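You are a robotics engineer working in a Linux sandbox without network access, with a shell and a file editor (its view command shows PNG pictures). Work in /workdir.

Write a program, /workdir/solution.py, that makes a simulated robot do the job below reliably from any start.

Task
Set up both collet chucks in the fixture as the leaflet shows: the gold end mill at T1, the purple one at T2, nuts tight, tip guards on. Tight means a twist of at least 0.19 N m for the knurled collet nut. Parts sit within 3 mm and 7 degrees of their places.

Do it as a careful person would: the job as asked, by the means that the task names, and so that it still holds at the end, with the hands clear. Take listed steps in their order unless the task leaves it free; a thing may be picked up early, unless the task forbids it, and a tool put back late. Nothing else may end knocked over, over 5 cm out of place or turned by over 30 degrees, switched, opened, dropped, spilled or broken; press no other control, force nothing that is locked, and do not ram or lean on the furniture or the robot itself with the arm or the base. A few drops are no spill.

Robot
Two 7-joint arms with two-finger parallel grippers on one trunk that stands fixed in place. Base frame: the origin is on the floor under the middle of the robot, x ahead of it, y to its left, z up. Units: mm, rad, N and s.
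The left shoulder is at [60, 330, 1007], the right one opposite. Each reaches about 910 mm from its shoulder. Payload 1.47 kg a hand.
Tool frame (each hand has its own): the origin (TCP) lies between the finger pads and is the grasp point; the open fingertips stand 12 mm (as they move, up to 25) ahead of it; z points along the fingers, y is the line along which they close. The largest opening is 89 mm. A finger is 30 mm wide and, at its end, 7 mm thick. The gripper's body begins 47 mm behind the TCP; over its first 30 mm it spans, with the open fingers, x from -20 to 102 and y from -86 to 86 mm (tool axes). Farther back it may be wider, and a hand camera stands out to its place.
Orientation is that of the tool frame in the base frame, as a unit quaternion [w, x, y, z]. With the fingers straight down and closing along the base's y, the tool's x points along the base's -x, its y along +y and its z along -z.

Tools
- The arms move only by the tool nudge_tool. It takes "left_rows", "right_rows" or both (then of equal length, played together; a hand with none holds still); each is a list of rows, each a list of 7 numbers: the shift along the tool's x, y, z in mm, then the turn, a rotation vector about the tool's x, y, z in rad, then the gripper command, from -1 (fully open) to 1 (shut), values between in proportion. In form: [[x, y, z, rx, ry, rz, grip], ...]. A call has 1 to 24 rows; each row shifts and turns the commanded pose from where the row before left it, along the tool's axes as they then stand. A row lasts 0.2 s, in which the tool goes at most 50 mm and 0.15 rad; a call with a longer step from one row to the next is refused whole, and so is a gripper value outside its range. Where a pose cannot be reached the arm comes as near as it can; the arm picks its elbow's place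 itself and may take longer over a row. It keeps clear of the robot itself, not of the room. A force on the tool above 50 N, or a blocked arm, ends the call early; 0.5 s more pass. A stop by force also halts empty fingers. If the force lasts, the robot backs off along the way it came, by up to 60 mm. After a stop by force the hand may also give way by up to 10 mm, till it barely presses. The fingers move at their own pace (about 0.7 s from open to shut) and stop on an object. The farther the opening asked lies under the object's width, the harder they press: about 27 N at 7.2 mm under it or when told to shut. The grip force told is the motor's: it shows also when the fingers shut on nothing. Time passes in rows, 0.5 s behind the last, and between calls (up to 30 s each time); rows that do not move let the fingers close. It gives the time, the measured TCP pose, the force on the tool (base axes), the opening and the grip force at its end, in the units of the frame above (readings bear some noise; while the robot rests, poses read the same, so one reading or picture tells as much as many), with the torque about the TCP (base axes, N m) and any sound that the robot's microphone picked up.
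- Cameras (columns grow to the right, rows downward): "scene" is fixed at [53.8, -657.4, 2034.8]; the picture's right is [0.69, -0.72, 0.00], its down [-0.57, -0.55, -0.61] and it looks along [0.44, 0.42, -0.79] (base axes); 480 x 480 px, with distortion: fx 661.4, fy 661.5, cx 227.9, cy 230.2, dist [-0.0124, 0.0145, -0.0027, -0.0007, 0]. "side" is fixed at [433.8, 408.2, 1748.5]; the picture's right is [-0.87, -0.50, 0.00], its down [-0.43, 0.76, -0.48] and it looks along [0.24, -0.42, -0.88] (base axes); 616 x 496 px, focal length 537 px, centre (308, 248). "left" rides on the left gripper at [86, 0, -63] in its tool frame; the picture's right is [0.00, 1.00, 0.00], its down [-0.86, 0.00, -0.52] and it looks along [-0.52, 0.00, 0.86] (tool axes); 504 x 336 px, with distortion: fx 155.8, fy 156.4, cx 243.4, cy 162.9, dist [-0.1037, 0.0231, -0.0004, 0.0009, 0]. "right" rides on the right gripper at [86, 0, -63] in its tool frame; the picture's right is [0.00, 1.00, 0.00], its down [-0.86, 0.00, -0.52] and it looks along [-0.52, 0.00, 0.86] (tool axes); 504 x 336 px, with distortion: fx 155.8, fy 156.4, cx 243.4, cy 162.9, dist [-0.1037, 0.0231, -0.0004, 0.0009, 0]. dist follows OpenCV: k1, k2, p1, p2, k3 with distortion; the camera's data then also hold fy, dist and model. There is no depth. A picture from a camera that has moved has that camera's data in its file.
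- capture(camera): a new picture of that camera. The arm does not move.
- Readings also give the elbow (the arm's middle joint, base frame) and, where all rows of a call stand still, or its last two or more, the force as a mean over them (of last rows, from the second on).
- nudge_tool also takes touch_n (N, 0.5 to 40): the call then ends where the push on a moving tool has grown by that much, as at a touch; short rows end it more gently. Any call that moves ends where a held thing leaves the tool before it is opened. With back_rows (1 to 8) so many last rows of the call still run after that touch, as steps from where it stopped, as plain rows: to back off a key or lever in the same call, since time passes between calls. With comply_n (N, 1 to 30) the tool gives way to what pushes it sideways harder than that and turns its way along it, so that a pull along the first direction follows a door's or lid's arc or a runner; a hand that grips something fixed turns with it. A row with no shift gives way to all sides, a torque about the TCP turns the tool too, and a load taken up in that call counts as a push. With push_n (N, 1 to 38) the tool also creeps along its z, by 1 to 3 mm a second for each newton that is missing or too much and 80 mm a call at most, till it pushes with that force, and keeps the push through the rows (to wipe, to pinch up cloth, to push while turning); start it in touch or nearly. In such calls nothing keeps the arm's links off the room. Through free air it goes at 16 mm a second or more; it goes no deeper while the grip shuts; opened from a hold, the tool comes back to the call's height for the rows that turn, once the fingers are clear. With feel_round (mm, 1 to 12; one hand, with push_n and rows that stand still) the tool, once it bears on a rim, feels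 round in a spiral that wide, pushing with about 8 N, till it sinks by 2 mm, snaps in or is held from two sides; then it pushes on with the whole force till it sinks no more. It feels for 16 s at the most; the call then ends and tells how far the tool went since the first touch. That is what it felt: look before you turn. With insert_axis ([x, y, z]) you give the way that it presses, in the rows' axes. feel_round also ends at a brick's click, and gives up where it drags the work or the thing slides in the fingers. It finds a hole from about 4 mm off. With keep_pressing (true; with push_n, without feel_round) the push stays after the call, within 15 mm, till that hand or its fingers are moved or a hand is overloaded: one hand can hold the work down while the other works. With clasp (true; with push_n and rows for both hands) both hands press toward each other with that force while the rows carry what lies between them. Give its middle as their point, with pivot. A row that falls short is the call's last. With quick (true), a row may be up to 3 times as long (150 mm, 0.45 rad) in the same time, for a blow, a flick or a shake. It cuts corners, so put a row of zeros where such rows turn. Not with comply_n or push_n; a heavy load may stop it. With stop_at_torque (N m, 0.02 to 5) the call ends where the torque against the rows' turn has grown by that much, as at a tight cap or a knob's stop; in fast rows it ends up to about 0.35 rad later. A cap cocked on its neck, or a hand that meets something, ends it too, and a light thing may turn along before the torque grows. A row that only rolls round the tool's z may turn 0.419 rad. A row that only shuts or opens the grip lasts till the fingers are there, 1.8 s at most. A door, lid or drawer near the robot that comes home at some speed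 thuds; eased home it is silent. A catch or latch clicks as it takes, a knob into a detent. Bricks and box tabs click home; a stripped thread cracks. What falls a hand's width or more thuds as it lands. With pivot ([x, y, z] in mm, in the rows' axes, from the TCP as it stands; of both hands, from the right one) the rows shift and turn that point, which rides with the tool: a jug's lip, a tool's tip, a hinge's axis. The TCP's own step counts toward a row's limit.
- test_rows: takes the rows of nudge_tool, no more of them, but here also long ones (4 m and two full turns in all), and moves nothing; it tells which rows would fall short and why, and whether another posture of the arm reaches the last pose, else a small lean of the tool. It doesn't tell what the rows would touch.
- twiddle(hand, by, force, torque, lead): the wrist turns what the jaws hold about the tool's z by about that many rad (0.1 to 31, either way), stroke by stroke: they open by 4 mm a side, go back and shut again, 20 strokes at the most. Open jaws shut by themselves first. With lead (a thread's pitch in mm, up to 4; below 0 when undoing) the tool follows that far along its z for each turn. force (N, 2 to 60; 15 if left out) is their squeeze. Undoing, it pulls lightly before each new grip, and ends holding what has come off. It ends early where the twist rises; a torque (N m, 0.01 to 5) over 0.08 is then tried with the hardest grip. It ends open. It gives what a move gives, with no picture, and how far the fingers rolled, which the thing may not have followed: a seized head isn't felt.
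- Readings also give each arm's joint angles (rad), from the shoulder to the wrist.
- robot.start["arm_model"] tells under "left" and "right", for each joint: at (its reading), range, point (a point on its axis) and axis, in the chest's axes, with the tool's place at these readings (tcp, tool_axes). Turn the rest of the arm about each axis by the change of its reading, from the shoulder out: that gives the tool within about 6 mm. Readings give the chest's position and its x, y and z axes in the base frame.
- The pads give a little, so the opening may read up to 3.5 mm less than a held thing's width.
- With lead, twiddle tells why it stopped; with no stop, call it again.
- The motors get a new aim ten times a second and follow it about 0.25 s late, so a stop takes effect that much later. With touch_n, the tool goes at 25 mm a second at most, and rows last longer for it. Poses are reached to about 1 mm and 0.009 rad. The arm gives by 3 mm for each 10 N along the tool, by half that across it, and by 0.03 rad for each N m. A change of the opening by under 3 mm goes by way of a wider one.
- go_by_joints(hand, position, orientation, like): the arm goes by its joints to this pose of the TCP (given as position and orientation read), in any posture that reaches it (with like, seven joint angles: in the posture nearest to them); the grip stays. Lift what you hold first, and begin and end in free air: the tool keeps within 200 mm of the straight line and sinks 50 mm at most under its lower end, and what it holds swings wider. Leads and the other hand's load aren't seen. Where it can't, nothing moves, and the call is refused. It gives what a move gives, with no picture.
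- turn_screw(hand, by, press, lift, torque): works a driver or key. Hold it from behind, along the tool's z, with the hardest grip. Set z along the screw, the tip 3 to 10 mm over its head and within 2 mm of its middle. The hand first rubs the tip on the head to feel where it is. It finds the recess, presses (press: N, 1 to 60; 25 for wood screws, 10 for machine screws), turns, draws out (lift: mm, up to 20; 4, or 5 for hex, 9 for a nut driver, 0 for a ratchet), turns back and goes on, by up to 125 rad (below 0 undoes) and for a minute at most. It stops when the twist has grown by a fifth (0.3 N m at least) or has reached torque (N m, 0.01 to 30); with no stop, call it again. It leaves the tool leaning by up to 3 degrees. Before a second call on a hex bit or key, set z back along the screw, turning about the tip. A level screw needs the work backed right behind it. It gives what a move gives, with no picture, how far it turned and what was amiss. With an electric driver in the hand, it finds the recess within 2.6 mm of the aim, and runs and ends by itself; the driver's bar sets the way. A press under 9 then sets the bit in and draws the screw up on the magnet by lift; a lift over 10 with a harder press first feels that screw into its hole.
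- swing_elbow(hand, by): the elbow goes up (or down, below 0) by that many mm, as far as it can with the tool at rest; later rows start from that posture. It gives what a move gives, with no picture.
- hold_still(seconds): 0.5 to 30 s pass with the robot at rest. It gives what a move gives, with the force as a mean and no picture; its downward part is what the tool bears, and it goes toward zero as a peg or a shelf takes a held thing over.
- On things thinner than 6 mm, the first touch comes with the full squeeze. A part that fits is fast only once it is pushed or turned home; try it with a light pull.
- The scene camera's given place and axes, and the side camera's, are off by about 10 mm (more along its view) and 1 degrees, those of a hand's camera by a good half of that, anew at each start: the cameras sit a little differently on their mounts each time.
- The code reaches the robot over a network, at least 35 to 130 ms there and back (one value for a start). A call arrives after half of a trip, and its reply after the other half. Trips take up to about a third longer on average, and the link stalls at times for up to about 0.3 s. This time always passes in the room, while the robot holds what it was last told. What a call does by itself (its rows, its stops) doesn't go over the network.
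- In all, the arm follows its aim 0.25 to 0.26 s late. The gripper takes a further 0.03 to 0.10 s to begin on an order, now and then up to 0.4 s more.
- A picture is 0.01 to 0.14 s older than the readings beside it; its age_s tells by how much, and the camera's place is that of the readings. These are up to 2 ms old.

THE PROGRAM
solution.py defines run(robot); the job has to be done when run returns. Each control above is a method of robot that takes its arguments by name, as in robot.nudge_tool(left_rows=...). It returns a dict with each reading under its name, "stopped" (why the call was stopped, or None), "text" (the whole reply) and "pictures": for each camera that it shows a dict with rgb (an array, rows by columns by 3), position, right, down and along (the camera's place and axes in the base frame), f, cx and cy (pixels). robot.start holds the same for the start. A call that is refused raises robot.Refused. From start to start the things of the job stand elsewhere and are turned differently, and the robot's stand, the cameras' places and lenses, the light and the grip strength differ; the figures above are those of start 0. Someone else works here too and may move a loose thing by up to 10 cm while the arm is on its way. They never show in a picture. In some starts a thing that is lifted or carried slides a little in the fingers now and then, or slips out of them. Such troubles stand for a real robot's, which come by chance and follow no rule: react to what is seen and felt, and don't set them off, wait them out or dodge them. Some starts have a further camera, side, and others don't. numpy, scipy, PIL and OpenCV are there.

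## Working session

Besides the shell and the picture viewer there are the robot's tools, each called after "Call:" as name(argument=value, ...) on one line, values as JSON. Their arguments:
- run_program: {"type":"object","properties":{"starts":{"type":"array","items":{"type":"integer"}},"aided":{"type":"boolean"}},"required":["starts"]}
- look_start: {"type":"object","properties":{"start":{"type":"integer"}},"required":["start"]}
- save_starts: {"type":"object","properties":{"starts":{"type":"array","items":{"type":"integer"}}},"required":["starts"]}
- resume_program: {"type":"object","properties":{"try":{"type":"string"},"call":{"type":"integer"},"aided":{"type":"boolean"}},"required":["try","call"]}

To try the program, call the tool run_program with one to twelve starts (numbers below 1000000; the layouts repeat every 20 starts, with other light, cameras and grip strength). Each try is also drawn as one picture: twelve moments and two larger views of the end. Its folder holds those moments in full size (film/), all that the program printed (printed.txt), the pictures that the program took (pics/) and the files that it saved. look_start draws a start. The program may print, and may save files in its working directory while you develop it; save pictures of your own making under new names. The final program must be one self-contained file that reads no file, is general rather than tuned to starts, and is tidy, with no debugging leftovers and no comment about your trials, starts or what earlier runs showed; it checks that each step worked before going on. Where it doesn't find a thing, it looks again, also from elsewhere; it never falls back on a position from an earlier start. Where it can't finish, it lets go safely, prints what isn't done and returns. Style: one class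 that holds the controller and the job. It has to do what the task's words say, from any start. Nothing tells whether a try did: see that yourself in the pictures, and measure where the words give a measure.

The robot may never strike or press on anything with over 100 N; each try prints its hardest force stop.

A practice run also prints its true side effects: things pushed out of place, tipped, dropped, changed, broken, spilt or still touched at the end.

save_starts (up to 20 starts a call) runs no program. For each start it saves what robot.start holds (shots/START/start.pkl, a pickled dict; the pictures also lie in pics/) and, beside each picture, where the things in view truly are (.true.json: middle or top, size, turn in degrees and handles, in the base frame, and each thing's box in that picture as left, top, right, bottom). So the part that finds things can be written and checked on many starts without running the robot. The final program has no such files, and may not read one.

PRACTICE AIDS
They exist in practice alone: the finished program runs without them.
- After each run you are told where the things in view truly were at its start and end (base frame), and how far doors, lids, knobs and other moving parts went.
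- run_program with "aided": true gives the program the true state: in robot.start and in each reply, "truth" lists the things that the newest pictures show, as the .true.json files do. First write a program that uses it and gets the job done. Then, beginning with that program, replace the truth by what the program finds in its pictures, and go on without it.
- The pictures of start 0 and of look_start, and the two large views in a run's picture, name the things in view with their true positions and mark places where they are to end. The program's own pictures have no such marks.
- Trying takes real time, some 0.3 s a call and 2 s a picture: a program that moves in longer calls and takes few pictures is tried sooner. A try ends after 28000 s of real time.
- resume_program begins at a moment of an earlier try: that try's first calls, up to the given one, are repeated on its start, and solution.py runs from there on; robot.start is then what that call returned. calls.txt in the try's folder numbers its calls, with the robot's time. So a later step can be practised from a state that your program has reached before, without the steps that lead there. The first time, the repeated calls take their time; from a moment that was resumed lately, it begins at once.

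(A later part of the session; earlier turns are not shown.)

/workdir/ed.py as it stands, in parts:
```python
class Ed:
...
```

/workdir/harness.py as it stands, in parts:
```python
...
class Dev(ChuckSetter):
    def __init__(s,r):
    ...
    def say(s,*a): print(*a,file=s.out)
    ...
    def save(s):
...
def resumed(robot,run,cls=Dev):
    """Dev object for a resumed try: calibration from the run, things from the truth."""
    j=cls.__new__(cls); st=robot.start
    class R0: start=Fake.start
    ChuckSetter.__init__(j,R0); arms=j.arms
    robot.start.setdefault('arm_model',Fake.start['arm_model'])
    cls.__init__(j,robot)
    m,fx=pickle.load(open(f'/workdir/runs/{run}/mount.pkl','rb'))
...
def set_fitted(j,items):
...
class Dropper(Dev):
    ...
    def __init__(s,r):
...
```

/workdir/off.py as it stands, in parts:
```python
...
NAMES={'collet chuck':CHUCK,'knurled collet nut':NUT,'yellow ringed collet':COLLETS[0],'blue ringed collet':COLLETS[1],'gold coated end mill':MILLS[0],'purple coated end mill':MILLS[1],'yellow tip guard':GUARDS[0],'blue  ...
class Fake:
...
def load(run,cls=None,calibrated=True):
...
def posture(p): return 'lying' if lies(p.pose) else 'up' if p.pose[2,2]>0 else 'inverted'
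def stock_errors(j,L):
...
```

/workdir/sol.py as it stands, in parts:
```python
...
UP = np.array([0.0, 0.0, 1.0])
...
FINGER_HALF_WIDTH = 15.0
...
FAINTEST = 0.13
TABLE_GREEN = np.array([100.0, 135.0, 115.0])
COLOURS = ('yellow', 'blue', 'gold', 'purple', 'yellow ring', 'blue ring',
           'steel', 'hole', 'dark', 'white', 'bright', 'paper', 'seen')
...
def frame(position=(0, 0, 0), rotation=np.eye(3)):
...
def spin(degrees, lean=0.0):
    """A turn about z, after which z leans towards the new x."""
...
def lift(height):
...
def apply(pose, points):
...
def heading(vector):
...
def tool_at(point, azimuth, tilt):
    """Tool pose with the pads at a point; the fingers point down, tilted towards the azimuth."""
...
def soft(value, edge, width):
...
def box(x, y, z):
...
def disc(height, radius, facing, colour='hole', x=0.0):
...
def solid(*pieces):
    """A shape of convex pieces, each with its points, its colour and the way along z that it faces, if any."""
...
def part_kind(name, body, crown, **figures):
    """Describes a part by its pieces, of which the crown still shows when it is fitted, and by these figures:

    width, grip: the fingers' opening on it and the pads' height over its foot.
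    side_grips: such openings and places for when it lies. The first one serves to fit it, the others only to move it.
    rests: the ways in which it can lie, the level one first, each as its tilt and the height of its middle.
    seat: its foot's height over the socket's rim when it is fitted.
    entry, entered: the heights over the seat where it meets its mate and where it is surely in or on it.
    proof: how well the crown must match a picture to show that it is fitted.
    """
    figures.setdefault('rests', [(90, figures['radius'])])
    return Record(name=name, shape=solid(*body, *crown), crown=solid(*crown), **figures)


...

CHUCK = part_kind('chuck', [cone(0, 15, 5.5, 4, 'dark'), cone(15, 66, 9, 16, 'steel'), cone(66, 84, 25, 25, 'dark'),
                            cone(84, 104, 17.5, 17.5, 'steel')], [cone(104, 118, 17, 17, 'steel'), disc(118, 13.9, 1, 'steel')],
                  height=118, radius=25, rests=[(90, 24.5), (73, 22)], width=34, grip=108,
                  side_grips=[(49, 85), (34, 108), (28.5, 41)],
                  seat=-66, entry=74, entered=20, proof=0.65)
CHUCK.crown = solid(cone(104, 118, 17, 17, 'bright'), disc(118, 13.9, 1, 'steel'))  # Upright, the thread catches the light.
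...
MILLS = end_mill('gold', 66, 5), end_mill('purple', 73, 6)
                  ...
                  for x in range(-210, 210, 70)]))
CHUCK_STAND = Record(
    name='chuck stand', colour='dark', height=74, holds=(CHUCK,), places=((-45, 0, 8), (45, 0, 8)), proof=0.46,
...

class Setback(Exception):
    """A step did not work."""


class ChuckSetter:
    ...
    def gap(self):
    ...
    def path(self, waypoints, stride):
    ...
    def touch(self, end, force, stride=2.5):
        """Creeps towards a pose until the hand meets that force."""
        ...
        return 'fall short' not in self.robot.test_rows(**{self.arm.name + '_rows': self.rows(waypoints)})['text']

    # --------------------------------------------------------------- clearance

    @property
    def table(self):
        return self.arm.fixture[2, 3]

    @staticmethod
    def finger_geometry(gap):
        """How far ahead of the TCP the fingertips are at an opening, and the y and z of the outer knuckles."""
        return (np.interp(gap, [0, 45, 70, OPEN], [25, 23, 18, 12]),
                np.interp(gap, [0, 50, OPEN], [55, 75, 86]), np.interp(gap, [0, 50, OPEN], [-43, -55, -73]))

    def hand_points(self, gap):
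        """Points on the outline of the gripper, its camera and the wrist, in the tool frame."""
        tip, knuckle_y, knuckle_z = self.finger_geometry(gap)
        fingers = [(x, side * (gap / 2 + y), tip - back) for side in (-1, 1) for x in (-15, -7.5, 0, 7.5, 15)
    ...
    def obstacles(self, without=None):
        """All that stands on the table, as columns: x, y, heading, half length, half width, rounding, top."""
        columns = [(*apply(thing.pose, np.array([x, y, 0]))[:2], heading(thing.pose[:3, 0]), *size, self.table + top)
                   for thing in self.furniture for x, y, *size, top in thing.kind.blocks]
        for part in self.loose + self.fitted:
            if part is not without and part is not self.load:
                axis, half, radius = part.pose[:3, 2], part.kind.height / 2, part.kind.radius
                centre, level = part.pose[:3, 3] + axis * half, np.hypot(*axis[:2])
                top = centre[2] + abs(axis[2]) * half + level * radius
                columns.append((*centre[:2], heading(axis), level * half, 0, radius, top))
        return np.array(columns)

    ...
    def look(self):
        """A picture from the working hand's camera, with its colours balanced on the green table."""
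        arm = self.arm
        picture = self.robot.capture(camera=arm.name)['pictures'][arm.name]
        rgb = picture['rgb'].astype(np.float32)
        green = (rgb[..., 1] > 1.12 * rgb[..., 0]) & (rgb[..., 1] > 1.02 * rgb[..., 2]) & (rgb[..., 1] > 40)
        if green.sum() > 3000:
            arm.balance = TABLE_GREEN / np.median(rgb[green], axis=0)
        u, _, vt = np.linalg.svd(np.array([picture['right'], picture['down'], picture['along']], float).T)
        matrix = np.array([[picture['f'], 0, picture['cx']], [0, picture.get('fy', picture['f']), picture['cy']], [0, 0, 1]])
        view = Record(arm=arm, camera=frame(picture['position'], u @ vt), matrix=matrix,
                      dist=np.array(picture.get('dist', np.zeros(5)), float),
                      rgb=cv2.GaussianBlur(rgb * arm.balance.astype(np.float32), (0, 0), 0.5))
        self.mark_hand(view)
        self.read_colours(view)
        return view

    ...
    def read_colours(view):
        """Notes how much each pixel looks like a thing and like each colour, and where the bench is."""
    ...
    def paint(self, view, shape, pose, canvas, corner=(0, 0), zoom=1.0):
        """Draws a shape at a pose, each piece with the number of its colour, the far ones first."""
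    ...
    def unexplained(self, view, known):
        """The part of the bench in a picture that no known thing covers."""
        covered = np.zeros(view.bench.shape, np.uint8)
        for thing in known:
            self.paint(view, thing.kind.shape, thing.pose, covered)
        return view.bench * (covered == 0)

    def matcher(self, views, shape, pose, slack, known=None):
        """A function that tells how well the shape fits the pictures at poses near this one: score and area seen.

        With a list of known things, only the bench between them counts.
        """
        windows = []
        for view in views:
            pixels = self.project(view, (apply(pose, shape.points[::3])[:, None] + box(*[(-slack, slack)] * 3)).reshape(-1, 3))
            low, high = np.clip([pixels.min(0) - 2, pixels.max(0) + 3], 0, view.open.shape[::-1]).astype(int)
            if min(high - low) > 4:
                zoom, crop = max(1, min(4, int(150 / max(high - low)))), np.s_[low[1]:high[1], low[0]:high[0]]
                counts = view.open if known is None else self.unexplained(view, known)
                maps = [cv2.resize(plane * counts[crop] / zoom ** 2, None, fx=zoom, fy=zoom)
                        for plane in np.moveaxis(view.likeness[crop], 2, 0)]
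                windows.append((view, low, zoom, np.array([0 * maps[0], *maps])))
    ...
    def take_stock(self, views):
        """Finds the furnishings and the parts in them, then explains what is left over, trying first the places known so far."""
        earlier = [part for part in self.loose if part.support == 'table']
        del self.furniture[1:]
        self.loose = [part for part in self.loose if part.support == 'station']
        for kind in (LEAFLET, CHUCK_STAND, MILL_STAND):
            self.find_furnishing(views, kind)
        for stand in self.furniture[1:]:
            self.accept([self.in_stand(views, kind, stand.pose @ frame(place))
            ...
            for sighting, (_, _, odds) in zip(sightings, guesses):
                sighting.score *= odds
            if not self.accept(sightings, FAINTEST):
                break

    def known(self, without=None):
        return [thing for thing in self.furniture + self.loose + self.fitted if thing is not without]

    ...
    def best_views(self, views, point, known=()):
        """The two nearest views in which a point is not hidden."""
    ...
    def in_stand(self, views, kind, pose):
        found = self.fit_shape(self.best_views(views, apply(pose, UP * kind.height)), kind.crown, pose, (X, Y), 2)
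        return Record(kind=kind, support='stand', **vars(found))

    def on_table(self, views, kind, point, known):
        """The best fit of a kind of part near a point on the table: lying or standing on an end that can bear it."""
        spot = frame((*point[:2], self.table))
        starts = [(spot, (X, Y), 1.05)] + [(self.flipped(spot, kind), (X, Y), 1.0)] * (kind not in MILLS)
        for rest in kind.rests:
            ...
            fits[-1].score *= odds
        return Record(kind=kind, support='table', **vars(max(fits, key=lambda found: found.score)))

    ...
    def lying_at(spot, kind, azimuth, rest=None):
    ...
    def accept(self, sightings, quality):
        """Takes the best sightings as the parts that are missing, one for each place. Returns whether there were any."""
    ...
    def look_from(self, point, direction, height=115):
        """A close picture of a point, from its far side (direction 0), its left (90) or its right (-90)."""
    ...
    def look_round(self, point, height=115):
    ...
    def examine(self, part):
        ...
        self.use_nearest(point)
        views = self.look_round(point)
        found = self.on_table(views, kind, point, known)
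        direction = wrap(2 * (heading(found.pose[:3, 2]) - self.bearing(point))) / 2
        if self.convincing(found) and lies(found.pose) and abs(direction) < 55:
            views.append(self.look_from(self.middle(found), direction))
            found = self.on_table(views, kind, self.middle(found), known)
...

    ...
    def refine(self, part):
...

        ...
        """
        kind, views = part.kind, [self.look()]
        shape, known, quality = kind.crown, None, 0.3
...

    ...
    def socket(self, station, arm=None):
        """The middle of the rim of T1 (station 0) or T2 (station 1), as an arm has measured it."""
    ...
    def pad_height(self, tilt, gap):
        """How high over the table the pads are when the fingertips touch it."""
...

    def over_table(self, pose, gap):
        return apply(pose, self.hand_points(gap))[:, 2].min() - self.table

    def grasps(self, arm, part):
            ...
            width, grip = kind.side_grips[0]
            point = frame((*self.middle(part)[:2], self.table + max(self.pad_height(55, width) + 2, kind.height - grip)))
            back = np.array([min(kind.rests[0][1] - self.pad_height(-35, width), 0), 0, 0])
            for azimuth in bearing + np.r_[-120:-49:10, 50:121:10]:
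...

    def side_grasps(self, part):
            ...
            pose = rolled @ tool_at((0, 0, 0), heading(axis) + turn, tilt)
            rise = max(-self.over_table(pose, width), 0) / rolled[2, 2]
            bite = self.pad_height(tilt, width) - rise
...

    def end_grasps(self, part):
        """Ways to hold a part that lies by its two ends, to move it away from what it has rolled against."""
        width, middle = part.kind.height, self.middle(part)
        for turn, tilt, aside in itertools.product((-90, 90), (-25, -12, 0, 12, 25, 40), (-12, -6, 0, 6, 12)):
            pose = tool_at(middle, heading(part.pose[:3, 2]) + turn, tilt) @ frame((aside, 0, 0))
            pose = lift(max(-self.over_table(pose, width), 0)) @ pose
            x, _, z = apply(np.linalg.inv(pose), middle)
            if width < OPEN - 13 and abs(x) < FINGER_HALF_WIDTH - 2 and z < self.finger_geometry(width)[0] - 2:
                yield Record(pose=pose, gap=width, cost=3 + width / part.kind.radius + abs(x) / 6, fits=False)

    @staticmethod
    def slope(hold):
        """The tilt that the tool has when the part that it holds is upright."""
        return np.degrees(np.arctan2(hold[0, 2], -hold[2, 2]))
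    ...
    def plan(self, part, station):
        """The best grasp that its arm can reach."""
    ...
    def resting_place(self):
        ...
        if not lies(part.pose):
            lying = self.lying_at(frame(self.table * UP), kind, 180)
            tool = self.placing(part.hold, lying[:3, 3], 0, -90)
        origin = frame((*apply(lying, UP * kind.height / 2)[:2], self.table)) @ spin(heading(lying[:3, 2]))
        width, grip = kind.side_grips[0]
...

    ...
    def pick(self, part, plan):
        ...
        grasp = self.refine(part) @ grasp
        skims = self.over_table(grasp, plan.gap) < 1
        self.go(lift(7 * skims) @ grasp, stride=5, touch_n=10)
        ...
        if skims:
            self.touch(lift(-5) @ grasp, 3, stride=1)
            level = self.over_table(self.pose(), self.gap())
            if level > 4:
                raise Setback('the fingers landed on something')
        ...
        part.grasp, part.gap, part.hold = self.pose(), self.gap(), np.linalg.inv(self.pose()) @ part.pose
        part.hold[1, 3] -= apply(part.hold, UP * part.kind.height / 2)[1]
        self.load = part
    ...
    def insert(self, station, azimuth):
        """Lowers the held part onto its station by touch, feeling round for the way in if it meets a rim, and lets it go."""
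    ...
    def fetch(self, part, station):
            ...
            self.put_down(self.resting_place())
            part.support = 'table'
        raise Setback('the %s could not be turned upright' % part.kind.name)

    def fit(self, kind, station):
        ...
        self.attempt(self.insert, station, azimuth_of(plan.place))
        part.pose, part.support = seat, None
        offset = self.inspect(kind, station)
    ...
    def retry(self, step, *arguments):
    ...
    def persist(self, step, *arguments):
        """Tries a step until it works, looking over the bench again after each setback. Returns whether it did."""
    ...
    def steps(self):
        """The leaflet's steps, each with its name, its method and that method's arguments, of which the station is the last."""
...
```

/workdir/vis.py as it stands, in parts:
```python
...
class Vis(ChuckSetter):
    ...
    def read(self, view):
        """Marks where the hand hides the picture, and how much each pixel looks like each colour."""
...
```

```bash
cd /workdir; cat ed.py; python - <<'E'
s=open('sol.py').read()
def rep(a,b,n=1):
    global s
    assert s.count(a)==n,(s.count(a),a)
    s=s.replace(a,b)
# flange grasp
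rep('''    rests: the ways in which it can lie, the level one first, each as its tilt and the height of its middle.
''','''    faces, standoff: the heights of two flat faces by which it can be moved, and how far from its axis the pads then stay.
    rests: the ways in which it can lie, the level one first, each as its tilt and the height of its middle.
''')
rep('''    figures.setdefault('rests', [(90, figures['radius'])])
    return Record(name=name, shape=solid(*body, *crown), crown=solid(*crown), **figures)''',
'''    usual = {'rests': [(90, figures['radius'])], 'faces': (0, figures['height']), 'standoff': 0}
    return Record(name=name, shape=solid(*body, *crown), crown=solid(*crown), **{**usual, **figures})''')
rep('''                  side_grips=[(49, 85), (34, 108), (28.5, 41)],
''','''                  side_grips=[(49, 85), (34, 108), (28.5, 41)], faces=(66, 84), standoff=32.5,
''')
a=s.index('    def end_grasps'); b=s.index('    @staticmethod\n    def slope')
s=s[:a]+'''    def end_grasps(self, part):
        """Ways to hold a part that lies by two flat faces, to move it away from what it has rolled against."""
        kind, axis = part.kind, part.pose[:3, 2]
        width, middle = np.ptp(kind.faces), apply(part.pose, UP * np.mean(kind.faces))
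        along = frame(middle) @ spin(heading(axis), -np.degrees(np.arcsin(axis[2])))
        for turn, tilt, aside in itertools.product((-90, 90), (-25, -12, 0, 12, 25, 40), (-12, -6, 0, 6, 12)):
            pose = along @ tool_at((0, 0, 0), turn, tilt) @ frame((aside, 0, -kind.standoff))
            pose = lift(max(-self.over_ground(pose, width, part), 0)) @ pose
            x, _, z = apply(np.linalg.inv(pose), middle)
            if abs(x) < FINGER_HALF_WIDTH - 2 and z - kind.standoff < self.finger_geometry(width)[0] - 2:
                yield Record(pose=pose, gap=width, cost=3 + width / kind.radius + abs(x) / 6, fits=False)

'''+s[b:]
rep("part.hold[1, 3] -= apply(part.hold, UP * part.kind.height / 2)[1]","part.hold[1, 3] -= apply(part.hold, UP * np.mean(part.kind.faces))[1]")

# stands as a base
a=s.index('CHUCK_STAND = Record('); b=s.index('\n\nclass Setback')
s=s[:a]+'''CHUCK_STAND = stand_kind('chuck stand', 'dark', (85, 38, 74), (CHUCK,), (45, 19, 8), 0.46)
MILL_STAND = stand_kind('end mill stand', 'white', (55, 25, 30), MILLS, (28, 8, 6), 0.24)
'''+s[b:]
rep('''CHUCK = part_kind('chuck',''','''def stand_kind(name, colour, size, holds, holes, proof):
    """Describes a stand by its half length, half width and height, and its two holes by their x, radius and floor."""
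    (length, width, height), (x, radius, floor) = size, holes

    def block(margin, *levels):
        return box((-length - margin, length + margin), (-width - margin, width + margin), levels)

    top = solid((block(4, 0, height), 'hole', 0), (block(-3, height), 'seen', 0),
                *[disc(height + 0.1, radius, 1, x=place) for place in (-x, x)])
    return Record(name=name, colour=colour, height=height, holds=holds, places=((-x, 0, floor), (x, 0, floor)), proof=proof,
                  blocks=[(0, 0, length, width, 0, height)], shape=solid((block(0, 0, height), colour, 0)), top=top,
                  spots=box(np.linspace(-0.8, 0.8, 5) * length, np.linspace(-0.6, 0.6, 3) * width, [height]))


CHUCK = part_kind('chuck',''')
rep('''        view = Record(arm=arm, camera=frame(picture['position'], u @ vt), matrix=matrix,
''','''        view = Record(arm=arm, camera=frame(picture['position'], u @ vt), matrix=matrix, base=None,
''')
rep('''        for thing in known:
            self.paint(view, thing.kind.shape, thing.pose, covered)
        return view.bench * (covered == 0)
''','''        for thing in known:
            if thing is not view.base:
                self.paint(view, thing.kind.shape, thing.pose, covered)
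        return view.bench * (covered == 0)

    def based_on(self, view, stand):
        """A view in which the top of a stand, if one is given, passes for the table: it is green wherever it is bare."""
        if stand is None:
            return view
        pieces = self.paint(view, stand.kind.top, stand.pose, np.zeros(view.open.shape, np.uint8))
        top, tones = pieces == COLOURS.index('seen') + 1, np.log(view.rgb + 10)
        view = Record(**{**vars(view), 'base': stand, 'open': view.open * (top | (pieces == 0))})
        if top.any():
            bare = top * (1 - soft(np.abs(tones - np.median(tones[top], axis=0)).max(2), 0.25, 0.15))
            view.rgb = np.float32(view.rgb + bare[..., None] * (TABLE_GREEN - view.rgb))
        self.read_colours(view)
        return view
''')
rep('''    @staticmethod
    def finger_geometry(gap):''','''    def ground(self, base):
        """The height of what a part rests on: the top of a stand, or the table if there is none."""
        return self.table + (base.kind.height if base else 0)

    @staticmethod
    def finger_geometry(gap):''')
rep('''        """All that stands on the table, as columns: x, y, heading, half length, half width, rounding, top."""
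        columns = [(*apply(thing.pose, np.array([x, y, 0]))[:2], heading(thing.pose[:3, 0]), *size, self.table + top)
                   for thing in self.furniture for x, y, *size, top in thing.kind.blocks]
''','''        """All that stands on the table, as columns: x, y, heading, half length, half width, rounding, top.

        A part can be left out, and with it the stand that it lies on.
        """
        columns = [(*apply(thing.pose, np.array([x, y, 0]))[:2], heading(thing.pose[:3, 0]), *size, self.table + top)
                   for thing in self.furniture if not without or thing is not without.base
                   for x, y, *size, top in thing.kind.blocks]
''')
rep('''        earlier = [part for part in self.loose if part.support == 'table']
''','''        earlier = [part for part in self.loose if part.support == 'table' and not part.base]
''')
rep('''                sighting.score *= odds
            if not self.accept(sightings, FAINTEST):
                break
''','''                sighting.score *= odds
            sightings += [self.on_top(views, kind, stand, known)
                          for stand in self.furniture[1:] for kind in kinds if kind in stand.kind.holds]
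            if not self.accept(sightings, FAINTEST):
                break
''')
rep('''        return Record(kind=kind, support='stand', **vars(found))
''','''        return Record(kind=kind, support='stand', base=None, **vars(found))

    def on_top(self, views, kind, stand, known):
        """The best fit of a kind of part that has fallen onto the top of a stand."""
        views = [self.based_on(view, stand) for view in self.best_views(views, apply(stand.pose, UP * stand.kind.height))]
        sightings = [self.on_table(views, kind, point, known) for point in apply(stand.pose, stand.kind.spots)]
        return max(sightings, key=lambda sighting: sighting.score)
''')
rep('''        spot = frame((*point[:2], self.table))
        starts =''','''        spot = frame((*point[:2], self.ground(views[0].base)))
        starts =''')
rep("return Record(kind=kind, support='table', **vars(max(fits, key=lambda found: found.score)))","return Record(kind=kind, support='table', base=views[0].base, **vars(max(fits, key=lambda found: found.score)))")
rep('''        views = self.look_round(point)
        found = self.on_table''','''        views = [self.based_on(view, part.base) for view in self.look_round(point)]
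        found = self.on_table''')
rep("views.append(self.look_from(self.middle(found), direction))","views.append(self.based_on(self.look_from(self.middle(found), direction), part.base))")
rep("kind, views = part.kind, [self.look()]","kind, views = part.kind, [self.based_on(self.look(), part.base)]")
rep('''    def over_table(self, pose, gap):
        return apply(pose, self.hand_points(gap))[:, 2].min() - self.table
''','''    def over_ground(self, pose, gap, part):
        """How high the hand's lowest point is over what a part rests on."""
        return apply(pose, self.hand_points(gap))[:, 2].min() - self.ground(part.base)
''')
rep("""            point = frame((*self.middle(part)[:2], self.table + max(self.pad_height(55, width) + 2, kind.height - grip)))
""","""            height = max(self.pad_height(55, width) + 2, kind.height - grip)
            point = frame((*self.middle(part)[:2], self.ground(part.base) + height))
""")
rep("rise = max(-self.over_table(pose, width), 0) / rolled[2, 2]","rise = max(-self.over_ground(pose, width, part), 0) / rolled[2, 2]")
rep("skims = self.over_table(grasp, plan.gap) < 1","skims = self.over_ground(grasp, plan.gap, part) < 1")
rep('''            self.touch(lift(-5) @ grasp, 3, stride=1)
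            level = self.over_table(self.pose(), self.gap())
''','''            touched = self.touch(lift(-5) @ grasp, 3, stride=1)
            level = self.over_ground(self.pose(), self.gap(), part) if touched else 0
''')
rep("lying = self.lying_at(frame(self.table * UP), kind, 180)","lying = self.lying_at(frame(self.ground(part.base) * UP), kind, 180)")
rep("origin = frame((*apply(lying, UP * kind.height / 2)[:2], self.table)) @ spin(heading(lying[:3, 2]))","origin = frame((*apply(lying, UP * kind.height / 2)[:2], self.ground(part.base))) @ spin(heading(lying[:3, 2]))")
rep('''            part.support = 'table'
        raise''','''            part.support, part.base = 'table', None
        raise''')
rep("part.pose, part.support = seat, None","part.pose, part.support, part.base = seat, None, None")
open('sol.py','w').write(s)
E
grep -n "over_table" sol.py; awk 'length>130' sol.py; python -c "import sol"
cat > t25.py <<'E'
from off import *
# stock of one survey + examine replay: RUN idx
j,L=load(sys.argv[1]); k=int(sys.argv[2]); n=int(sys.argv[3]) if len(sys.argv)>3 else 4
print([l[0] for l in L[k:k+n]])
T={tuple(t['centre']):t for l in L[k:k+4] for t in l[4]}.values()
for t in T:
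    if t['name'] in NAMES and t['centre'][2]>812:
        st=int(t['centre'][1]<-55); kind=NAMES[t['name']]; j.fitted.append(Record(kind=kind,pose=j.socket(st)@lift(kind.seat),support='station',base=None))
V=[view(j,l) for l in L[k:k+n]]
acc=j.accept
def a2(S,q):
    for x in sorted(S,key=lambda x:-x.score)[:40]:
        if x.support=='table' and x.kind in (*MILLS,CHUCK): print('   ',x.kind.name,posture(x),'TOP' if x.base else '',j.middle(x).round(),'hd %.0f'%heading(x.pose[:3,2]),'s%.0f a%.0f q%.2f'%(x.score,x.area,x.quality))
    r=acc(S,q); print('  ->',[(p.kind.name,j.middle(p).round()[:2]) for p in j.loose if p.support=='table']); return r
j.accept=a2
t0=time.time(); j.take_stock(V); print(stock_errors(j,L[k:k+4]),time.time()-t0)
E
OMP_NUM_THREADS=1 python t25.py 042_start76 83; OMP_NUM_THREADS=1 python t25.py 042_start76 90 16; OMP_NUM_THREADS=1 python t25.py 042_start76 108
```

```text
class Ed:
    def __init__(s,f='sol.py'): s.f=f; s.s=open(f).read()
    def rep(s,a,b,n=1):
        assert s.s.count(a)==n,(a,s.s.count(a)); s.s=s.s.replace(a,b)
    def between(s,a,b,new):
        assert s.s.count(a)==1,(a,s.s.count(a)); i=s.s.index(a); k=s.s.index(b,i+1); s.s=s.s[:i]+new+s.s[k:]
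    def save(s): open(s.f,'w').write(s.s)
['persist attempt survey gem', 'persist attempt survey gem', 'persist attempt survey gem', 'persist attempt survey gem']
  -> []
  -> []
  -> []
    gold end mill lying TOP [ 793. -317.  774.] hd -42 s243 a361 q0.69
    gold end mill up  [ 805. -319.  772.] hd 0 s109 a147 q0.69
    gold end mill lying  [589.  70. 744.] hd -157 s82 a337 q0.25
    gold end mill lying  [710. 142. 744.] hd -1 s78 a356 q0.22
    gold end mill lying  [ 605. -222.  744.] hd -140 s55 a341 q0.16
    gold end mill up  [ 662. -223.  772.] hd 0 s-24 a105 q-0.20
  -> [('nut', array([697., 134.])), ('nut', array([602.,  70.])), ('gold end mill', array([ 793., -317.])), ('blue tip guard', array([ 658., -230.])), ('yellow tip guard', array([ 592., -234.]))]
leafl 4/0 chuck 5/0 end m 6/1 pem 0.4 q0.51 n 1.7 q0.64 n 2.2 q0.62 gem!lying 0.9 q0.69 btg 0.9 q0.69 ytg 0.3 q0.70 4.075059175491333
['persist attempt survey gem', 'persist attempt survey gem', 'persist attempt survey gem', 'persist attempt survey gem', 'closer_views look_round look_from gem', 'closer_views look_round look_from gem', 'closer_views look_round look_from gem', 'closer_views look_round look_from gem', 'closer_views look_round look_from gem', 'closer_views look_round look_from gem', 'closer_views look_round look_from gem', 'closer_views look_round look_from gem', 'closer_views look_round look_from gem', 'closer_views look_round look_from gem', 'closer_views look_round look_from gem', 'closer_views look_round look_from gem']
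  -> []
  -> []
  -> []
    gold end mill lying TOP [ 794. -318.  775.] hd -43 s581 a879 q0.68
    gold end mill up  [ 593. -213.  773.] hd 0 s320 a499 q0.61
    gold end mill lying  [712. 137. 745.] hd -19 s261 a1213 q0.22
    gold end mill lying  [605.  58. 745.] hd -99 s246 a1019 q0.25
    gold end mill lying  [751. 294. 745.] hd -60 s184 a562 q0.34
    gold end mill lying  [ 803. -331.  745.] hd -44 s139 a302 q0.47
    gold end mill up  [ 654. -210.  773.] hd 0 s-137 a614 q-0.21
  -> [('nut', array([696., 134.])), ('nut', array([600.,  71.])), ('blue tip guard', array([ 658., -231.])), ('gold end mill', array([ 794., -318.])), ('yellow tip guard', array([ 592., -235.]))]
leafl 3/0 chuck 4/-1 end m 1/-0 pem 0.3 q0.70 n 0.9 q0.66 n 1.7 q0.63 btg 0.1 q0.71 gem!lying 1.1 q0.68 ytg 0.7 q0.72 16.413212299346924
['persist attempt survey gem', 'persist attempt survey gem', 'persist attempt survey gem', 'persist attempt survey gem']
  -> []
  -> []
  -> []
    gold end mill lying TOP [ 794. -317.  774.] hd -43 s230 a338 q0.70
    gold end mill lying  [701. 146. 744.] hd 52 s87 a354 q0.25
    gold end mill lying  [589.  63. 744.] hd -113 s79 a346 q0.23
    gold end mill lying  [ 606. -221.  744.] hd -138 s60 a335 q0.18
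    gold end mill up  [ 803. -323.  772.] hd 0 s50 a171 q0.27
    gold end mill up  [ 660. -224.  772.] hd 0 s-23 a104 q-0.20
  -> [('nut', array([698., 134.])), ('nut', array([602.,  70.])), ('gold end mill', array([ 794., -317.])), ('blue tip guard', array([ 659., -230.])), ('yellow tip guard', array([ 592., -234.]))]
leafl 4/0 chuck 1/-3 end m 1/-0 pem 0.3 q0.52 n 2.0 q0.65 n 1.9 q0.55 gem!lying 1.0 q0.70 btg 1.1 q0.67 ytg 0.5 q0.72 4.447406768798828
```

```bash
cd /workdir
cat >> harness.py <<'E'

def resume_job(robot,run,done,count,cls=Dev):
    """Practice only: goes on with the steps after the first `done`, for `count` steps."""
    j=resumed(robot,run,cls); S=j.steps(); t0=time.process_time()
    set_fitted(j,[(s[2],s[3]) for s in S[:done] if s[1]==j.fit])
    try:
        for s in S[done:done+count]: j.say('RESULT',s[0],j.persist(*s[1:]))
        j.retry(j.park)
    except Exception: j.say(traceback.format_exc()); print('CRASH')
    j.say('END t',j.state['t'],'calls',j.ncall,'pics',len(j.log),'cpu %.0f'%(time.process_time()-t0)); j.save()
E
cat > solution.py <<'E'
import sys; sys.path.insert(0,'/workdir')
import harness
def run(robot): harness.resume_job(robot,'042_start76',6,1)
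E
sed -n 312,316p runs/042_start76/calls.txt; ls -d runs/04* | tail -3
```

```text
312 473.2 s capture
313 475.2 s nudge_tool
314 475.3 s capture
315 476.6 s nudge_tool
316 477.4 s nudge_tool
runs/042_start74
runs/042_start75
runs/042_start76
```

Call:
resume_program(try="042_start76", call=314, aided=true)

```text
start 76: the program crashed; ended at 475 s after 0 calls; force stops 0; side effects: none; picture: runs/043_start76/film.png
truly, at the start (base frame, mm): collet chuck middle [687.0, 313.0, 807.0], turned 4.0 degrees; yellow ringed collet middle [551.0, -171.0, 758.0], turned 80.0 degrees; gold coated end mill middle [767.0, -305.0, 779.0], turned 103.0 degrees; yellow tip guard middle [592.0, -234.0, 752.0], turned 85.0 degrees; collet chuck middle [735.0, 237.0, 807.0], turned 46.0 degrees; blue ringed collet middle [701.0, -392.0, 758.0], turned 62.0 degrees; purple coated end mill middle [780.0, -359.0, 782.0], turned 143.0 degrees; blue tip guard middle [658.0, -231.0, 752.0], turned 53.0 degrees; knurled collet nut middle [600.0, 69.0, 751.0], turned 76.0 degrees; knurled collet nut middle [696.0, 133.0, 751.0], turned 98.0 degrees; red tape gun middle [717.0, 774.0, 769.0], turned 10.0 degrees
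truly, at the end (base frame, mm): collet chuck middle [724.0, -115.0, 817.0], turned -91.0 degrees; yellow ringed collet middle [724.0, 5.0, 868.0], turned 90.0 degrees; gold coated end mill middle [793.0, -317.0, 775.0], turned 47.0 degrees; yellow tip guard middle [592.0, -234.0, 752.0], turned 85.0 degrees; collet chuck middle [723.0, 5.0, 817.0], turned -89.0 degrees; blue ringed collet middle [724.0, -115.0, 868.0], turned 90.0 degrees; purple coated end mill middle [780.0, -359.0, 782.0], turned 143.0 degrees; blue tip guard middle [658.0, -231.0, 752.0], turned 53.0 degrees; knurled collet nut middle [600.0, 69.0, 751.0], turned 76.0 degrees; knurled collet nut middle [696.0, 133.0, 751.0], turned 98.0 degrees; chuck stand middle [711.0, 276.0, 777.0], turned -58.0 degrees; collet chuck leaflet middle [980.0, -151.0, 873.0], turned -91.0 degrees; end mill stand middle [774.0, -332.0, 755.0], turned -77.0 degrees
Traceback (most recent call last):
  File "solution.py", line 3, in run
    def run(robot): harness.resume_job(robot,'042_start76',6,1)
                    ~~~~~~~~~~~~~~~~~~^^^^^^^^^^^^^^^^^^^^^^^^^
  File "/workdir/harness.py", line 230, in resume_job
    j=resumed(robot,run,cls); S=j.steps(); t0=time.process_time()
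  File "/workdir/harness.py", line 98, in resumed
    ChuckSetter.__init__(j,R0); arms=j.arms
    ~~~~~~~~~~~~~~~~~~~~^^^^^^
  File "/workdir/sol.py", line 232, in __init__
    self.troubles = Setback, robot.Refused
                             ^^^^^^^^^^^^^
AttributeError: type object 'R0' has no attribute 'Refused'
```

```bash
cd /workdir; python - <<'E'
from ed import Ed
e=Ed('harness.py')
e.rep('''    class R0: start=Fake.start
    ChuckSetter.__init__(j,R0); arms=j.arms
    robot.start.setdefault('arm_model',Fake.start['arm_model'])
''','''    robot.start.setdefault('arm_model',Fake.start['arm_model']); robot.start.setdefault('chest position',Fake.start['chest position'])
''')
e.save()
E
sed -n 92,106p harness.py; cat solution.py
```

```text
    except Exception: j.say(traceback.format_exc()); print('CRASH')
    j.say('END t',j.state['t'],'calls',j.ncall,'pics',len(j.log),'cpu %.0f'%(time.process_time()-t0)); j.save()
def resumed(robot,run,cls=Dev):
    """Dev object for a resumed try: calibration from the run, things from the truth."""
    j=cls.__new__(cls); st=robot.start
    robot.start.setdefault('arm_model',Fake.start['arm_model']); robot.start.setdefault('chest position',Fake.start['chest position'])
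    cls.__init__(j,robot)
    m,fx=pickle.load(open(f'/workdir/runs/{run}/mount.pkl','rb'))
    for j.arm in j.arms:
        a=j.arm; a.mount=m[a.name]; a.fixture=fx[a.name]; a.aim=j.pose(); a.parked=np.linalg.norm(a.aim[:3,3]-j.home_pose()[:3,3])<5
        a.opening=0 if j.reading('grasp_force')>5 else min(j.gap()+.3,OPEN)
    j.arm=min(j.arms,key=lambda a:a.parked); j.furniture=[Record(kind=FIXTURE,pose=j.arm.fixture)]
    return j
def fitted_from_truth(j):
    T={tuple(t['centre']):t for c in ('scene','left','right') for t in (j.robot.capture(camera=c).get('truth') or [])}
import sys; sys.path.insert(0,'/workdir')
import harness
def run(robot): harness.resume_job(robot,'042_start76',6,1)
```

Call:
resume_program(try="042_start76", call=314, aided=true)

```text
start 76: the program ran to its end; ended at 575 s after 67 calls; force stops 0; side effects: none; picture: runs/044_start76/film.png
truly, at the start (base frame, mm): collet chuck middle [687.0, 313.0, 807.0], turned 4.0 degrees; yellow ringed collet middle [551.0, -171.0, 758.0], turned 80.0 degrees; gold coated end mill middle [767.0, -305.0, 779.0], turned 103.0 degrees; yellow tip guard middle [592.0, -234.0, 752.0], turned 85.0 degrees; collet chuck middle [735.0, 237.0, 807.0], turned 46.0 degrees; blue ringed collet middle [701.0, -392.0, 758.0], turned 62.0 degrees; purple coated end mill middle [780.0, -359.0, 782.0], turned 143.0 degrees; blue tip guard middle [658.0, -231.0, 752.0], turned 53.0 degrees; knurled collet nut middle [600.0, 69.0, 751.0], turned 76.0 degrees; knurled collet nut middle [696.0, 133.0, 751.0], turned 98.0 degrees; red tape gun middle [717.0, 774.0, 769.0], turned 10.0 degrees
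truly, at the end (base frame, mm): collet chuck middle [724.0, -115.0, 817.0], turned -91.0 degrees; yellow ringed collet middle [725.0, 5.0, 868.0], turned 91.0 degrees; gold coated end mill middle [725.0, 5.0, 883.0], turned 61.0 degrees; yellow tip guard middle [592.0, -234.0, 752.0], turned 85.0 degrees; collet chuck middle [724.0, 5.0, 817.0], turned -89.0 degrees; blue ringed collet middle [724.0, -115.0, 868.0], turned 90.0 degrees; purple coated end mill middle [780.0, -359.0, 782.0], turned 143.0 degrees; blue tip guard middle [658.0, -231.0, 752.0], turned 53.0 degrees; knurled collet nut middle [600.0, 69.0, 751.0], turned 76.0 degrees; knurled collet nut middle [696.0, 133.0, 751.0], turned 98.0 degrees; chuck stand middle [711.0, 276.0, 777.0], turned -58.0 degrees; end mill stand middle [774.0, -332.0, 755.0], turned -77.0 degrees
```

```bash
cd /workdir; cut -c1-200 runs/044_start76/dev.txt
cat > solution.py <<'E'
import sys; sys.path.insert(0,'/workdir')
import harness
def run(robot): harness.resume_job(robot,'042_start66',2,2)
E
```

```text
STEP fit gem 0 t 475.3 call 0
stock #4/4 leafl 4/0 chuck 5/-1 end m 6/-0 pem 1.2 q0.58 n 1.7 q0.64 n 2.3 q0.64 gem!lying 0.9 q0.68 btg 0.9 q0.71 ytg 0.3 q0.76
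  examine #7 lying q0.71 err [ 0.2 -0.3 -0.4] tilt 90 yaw 47 hd -43
  plan [ 793.2 -317.3  774.6] right cost 20.1 az -43->-43 tilt 15->15 roll 0 RELAY call 19
  refine #7 q0.50 a469 err [ 0.6  0.2 -0.4] tilt 90 yaw 47 hd -43
  refine #8 q0.55 a597 err [ 0.5  0.  -0.4] tilt 90 yaw 47 hd -43
  refine #9 q0.66 a766 err [ 0.2 -0.2 -0.4] tilt 90 yaw 47 hd -43
  touch over end [-0.3 -0.   6. ] stopped in row 9 (right hand): F [ 0.5 -0.7  0.3] gap 22.9 call 27
  rest [ 658.2 -314.5  768.2] az -71 tilt 15 call 30
  touch over end [0.6 0.8 3.9] stopped in row 12 (right hand) F [-0.4 -0.4  0. ] gap 10.1 call 32
  release foot [ 654.9 -303.1  746. ] gap 10.1
  examine #12 lying q0.62 err [-1.  -0.5 -0.4] tilt 90 yaw 19 hd -70
  plan [ 665.  -334.5  744.6] right cost 4.8 az -70->27 tilt -15->75 roll 0  call 40
  refine #12 q0.63 a477 err [-1.1 -0.5 -0.4] tilt 90 yaw 19 hd -70
  refine #13 q0.63 a524 err [-1.5 -0.7 -0.4] tilt 90 yaw 19 hd -70
  refine #14 q0.72 a539 err [-1.  -0.5 -0.4] tilt 90 yaw 19 hd -70
  touch over end [ 0.8 -0.5  6.2] stopped in row 9 (right hand): F [-0.6  0.6  0.8] gap 22.3 call 48
  bend [ 25.  19.   1. 138.   0. -47.  -1.] gap 10.0 t 550.4
  touch over end [ 0.4 -0.  10.6] stopped in row 24 (right hand) F [0.1 0.8 1.8] gap 10.0 call 56
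  release foot [724.1   5.  852.3] gap 10.0
  bend [ 29.  12.  -2. 108.   1.  37.  -1.] gap 88.7 t 567.3
  inspect #17 gem q 1.13 1.13 1.11 1.07 off [ 1.2 -0.5 -0.5] seat err [-1.8 -0.1 -0.4] tilt 0 yaw 61
RESULT gold end mill True
END t 575.3 calls 67 pics 17 cpu 6
```

Call:
resume_program(try="042_start66", call=157, aided=true)

```text
start 66: the program ran to its end; ended at 401 s after 102 calls; force stops 0; side effects: none; picture: runs/045_start66/film.png
truly, at the start (base frame, mm): collet chuck middle [680.0, 240.0, 807.0], turned -18.0 degrees; yellow ringed collet middle [592.0, -176.0, 758.0], turned 104.0 degrees; gold coated end mill middle [721.0, -279.0, 779.0], turned 126.0 degrees; yellow tip guard middle [620.0, -313.0, 752.0], turned 128.0 degrees; collet chuck middle [695.0, 151.0, 807.0], turned 24.0 degrees; blue ringed collet middle [701.0, -409.0, 758.0], turned 85.0 degrees; purple coated end mill middle [754.0, -324.0, 782.0], turned 166.0 degrees; blue tip guard middle [585.0, -410.0, 752.0], turned 81.0 degrees; knurled collet nut middle [551.0, 39.0, 751.0], turned 94.0 degrees; knurled collet nut middle [571.0, 308.0, 751.0], turned 99.0 degrees; chuck stand middle [687.0, 195.0, 777.0], turned -80.0 degrees
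truly, at the end (base frame, mm): collet chuck middle [723.0, 5.0, 817.0], turned -88.0 degrees; yellow ringed collet middle [592.0, -176.0, 758.0], turned 104.0 degrees; gold coated end mill middle [721.0, -279.0, 779.0], turned 126.0 degrees; yellow tip guard middle [620.0, -313.0, 752.0], turned 128.0 degrees; collet chuck middle [723.0, -115.0, 817.0], turned 90.0 degrees; blue ringed collet middle [701.0, -409.0, 758.0], turned 85.0 degrees; purple coated end mill middle [754.0, -324.0, 782.0], turned 166.0 degrees; blue tip guard middle [585.0, -410.0, 752.0], turned 81.0 degrees; knurled collet nut middle [551.0, 39.0, 751.0], turned 94.0 degrees; knurled collet nut middle [571.0, 308.0, 751.0], turned 99.0 degrees; chuck stand middle [688.0, 195.0, 777.0], turned -80.0 degrees; end mill stand middle [738.0, -301.0, 755.0], turned -54.0 degrees
```

```bash
cd /workdir; cut -c1-200 runs/045_start66/dev.txt | grep -v "    miss"; cp sol.py old/sol_045.py; cp old/sol_041.py solution.py
```

```text
STEP fit c 1 t 228.9 call 0
stock #4/4 leafl 3/-0 chuck 2/-5 end m 3/-1 pem 1.8 q0.60 gem 0.7 q0.88 c!lying 2.4 q0.59 n 0.7 q0.64 n 1.0 q0.59 btg 0.2 q0.68 ytg 0.5 q0.67 bc 0.7 q0.26 yc 1.2 q0.31
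  examine #6 lying q0.56 err [ 1.8 -0.2 -0.5] tilt 73 yaw 2 hd 87
  plan [635.8 114.8 761.5] left cost 16.9 az -3->-3 tilt 40->40 roll -17 RELAY call 17
  refine #6 q0.61 a2235 err [ 1.  -0.2 -0.5] tilt 73 yaw 2 hd 87
  refine #7 q0.60 a1870 err [ 2.  -0.1 -0.5] tilt 73 yaw 2 hd 87
  refine #8 q0.58 a3562 err [ 0.8 -0.1 -0.5] tilt 74 yaw 1 hd 87
  rest [529.3 154.4 799.8] az -11 tilt 41 call 26
  touch over end [-0.4  0.2  3.9] stopped in row 21 (left hand): F [ 0.7 -0.7 -3.5] gap 18.0 call 28
  release foot [542.7  89.8 744.3] gap 18.0
  examine #11 lying q0.54 err [-0.2  0.3 -0.5] tilt 73 yaw -9 hd 78
  plan [551.8 145.3 761.5] left cost 7.6 az 78->-14 tilt -15->58 roll 0  call 38
  refine #11 q0.43 a3424 err [ 0.8  0.1 -0.5] tilt 73 yaw -9 hd 78
  refine #12 q0.41 a3089 err [ 0.8  0.1 -0.5] tilt 73 yaw -9 hd 78
  refine #13 q0.48 a4267 err [ 0.2  0.  -0.5] tilt 73 yaw -9 hd 78
  bend [ 32.  30.   9. 118.  11. -39. -11.] gap 47.4 t 305.4
  touch over end [ 0.3 -0.2 73.1] stopped in row 16 (left hand): F [-1.3 -0.2 -3.3] gap 47.4 call 52
    FEEL stopped in row 2 (left hand): it sank and bears again, or is held from two sides; the commanded pose ['the left tool went since the first touch: [-3.8, -0.1, -57.2]']
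  release foot [ 717.  -112.7  765. ] gap 47.4
  bend [38. 30. -1. 83. -1. 45.  3.] gap 88.8 t 327.2
  inspect #16 c q 0.86 off [-3. -1.  5.] seat err [ 2.3  0.8 -7.5] tilt 4 yaw -104
RESULT chuck True
STEP key_in  1 t 331.8 call 62
  turn10 -5 dz -6.6 t hand): the torque grew by the amount asked; th tq -0.01 F [0.5 0.5 0.7] call 91
  touch over end [-0.2  0.2  9.9] stopped in row 4 (right hand): F [-0.5  0.  -0.2] gap 34.0 call 93
  inspect #18 c q 0.92 off [-1. -2.  0.] seat err [-0.7  0.  -0.5] tilt 0 yaw 90
RESULT chuck keyed True
END t 400.6 calls 102 pics 18 cpu 12
```

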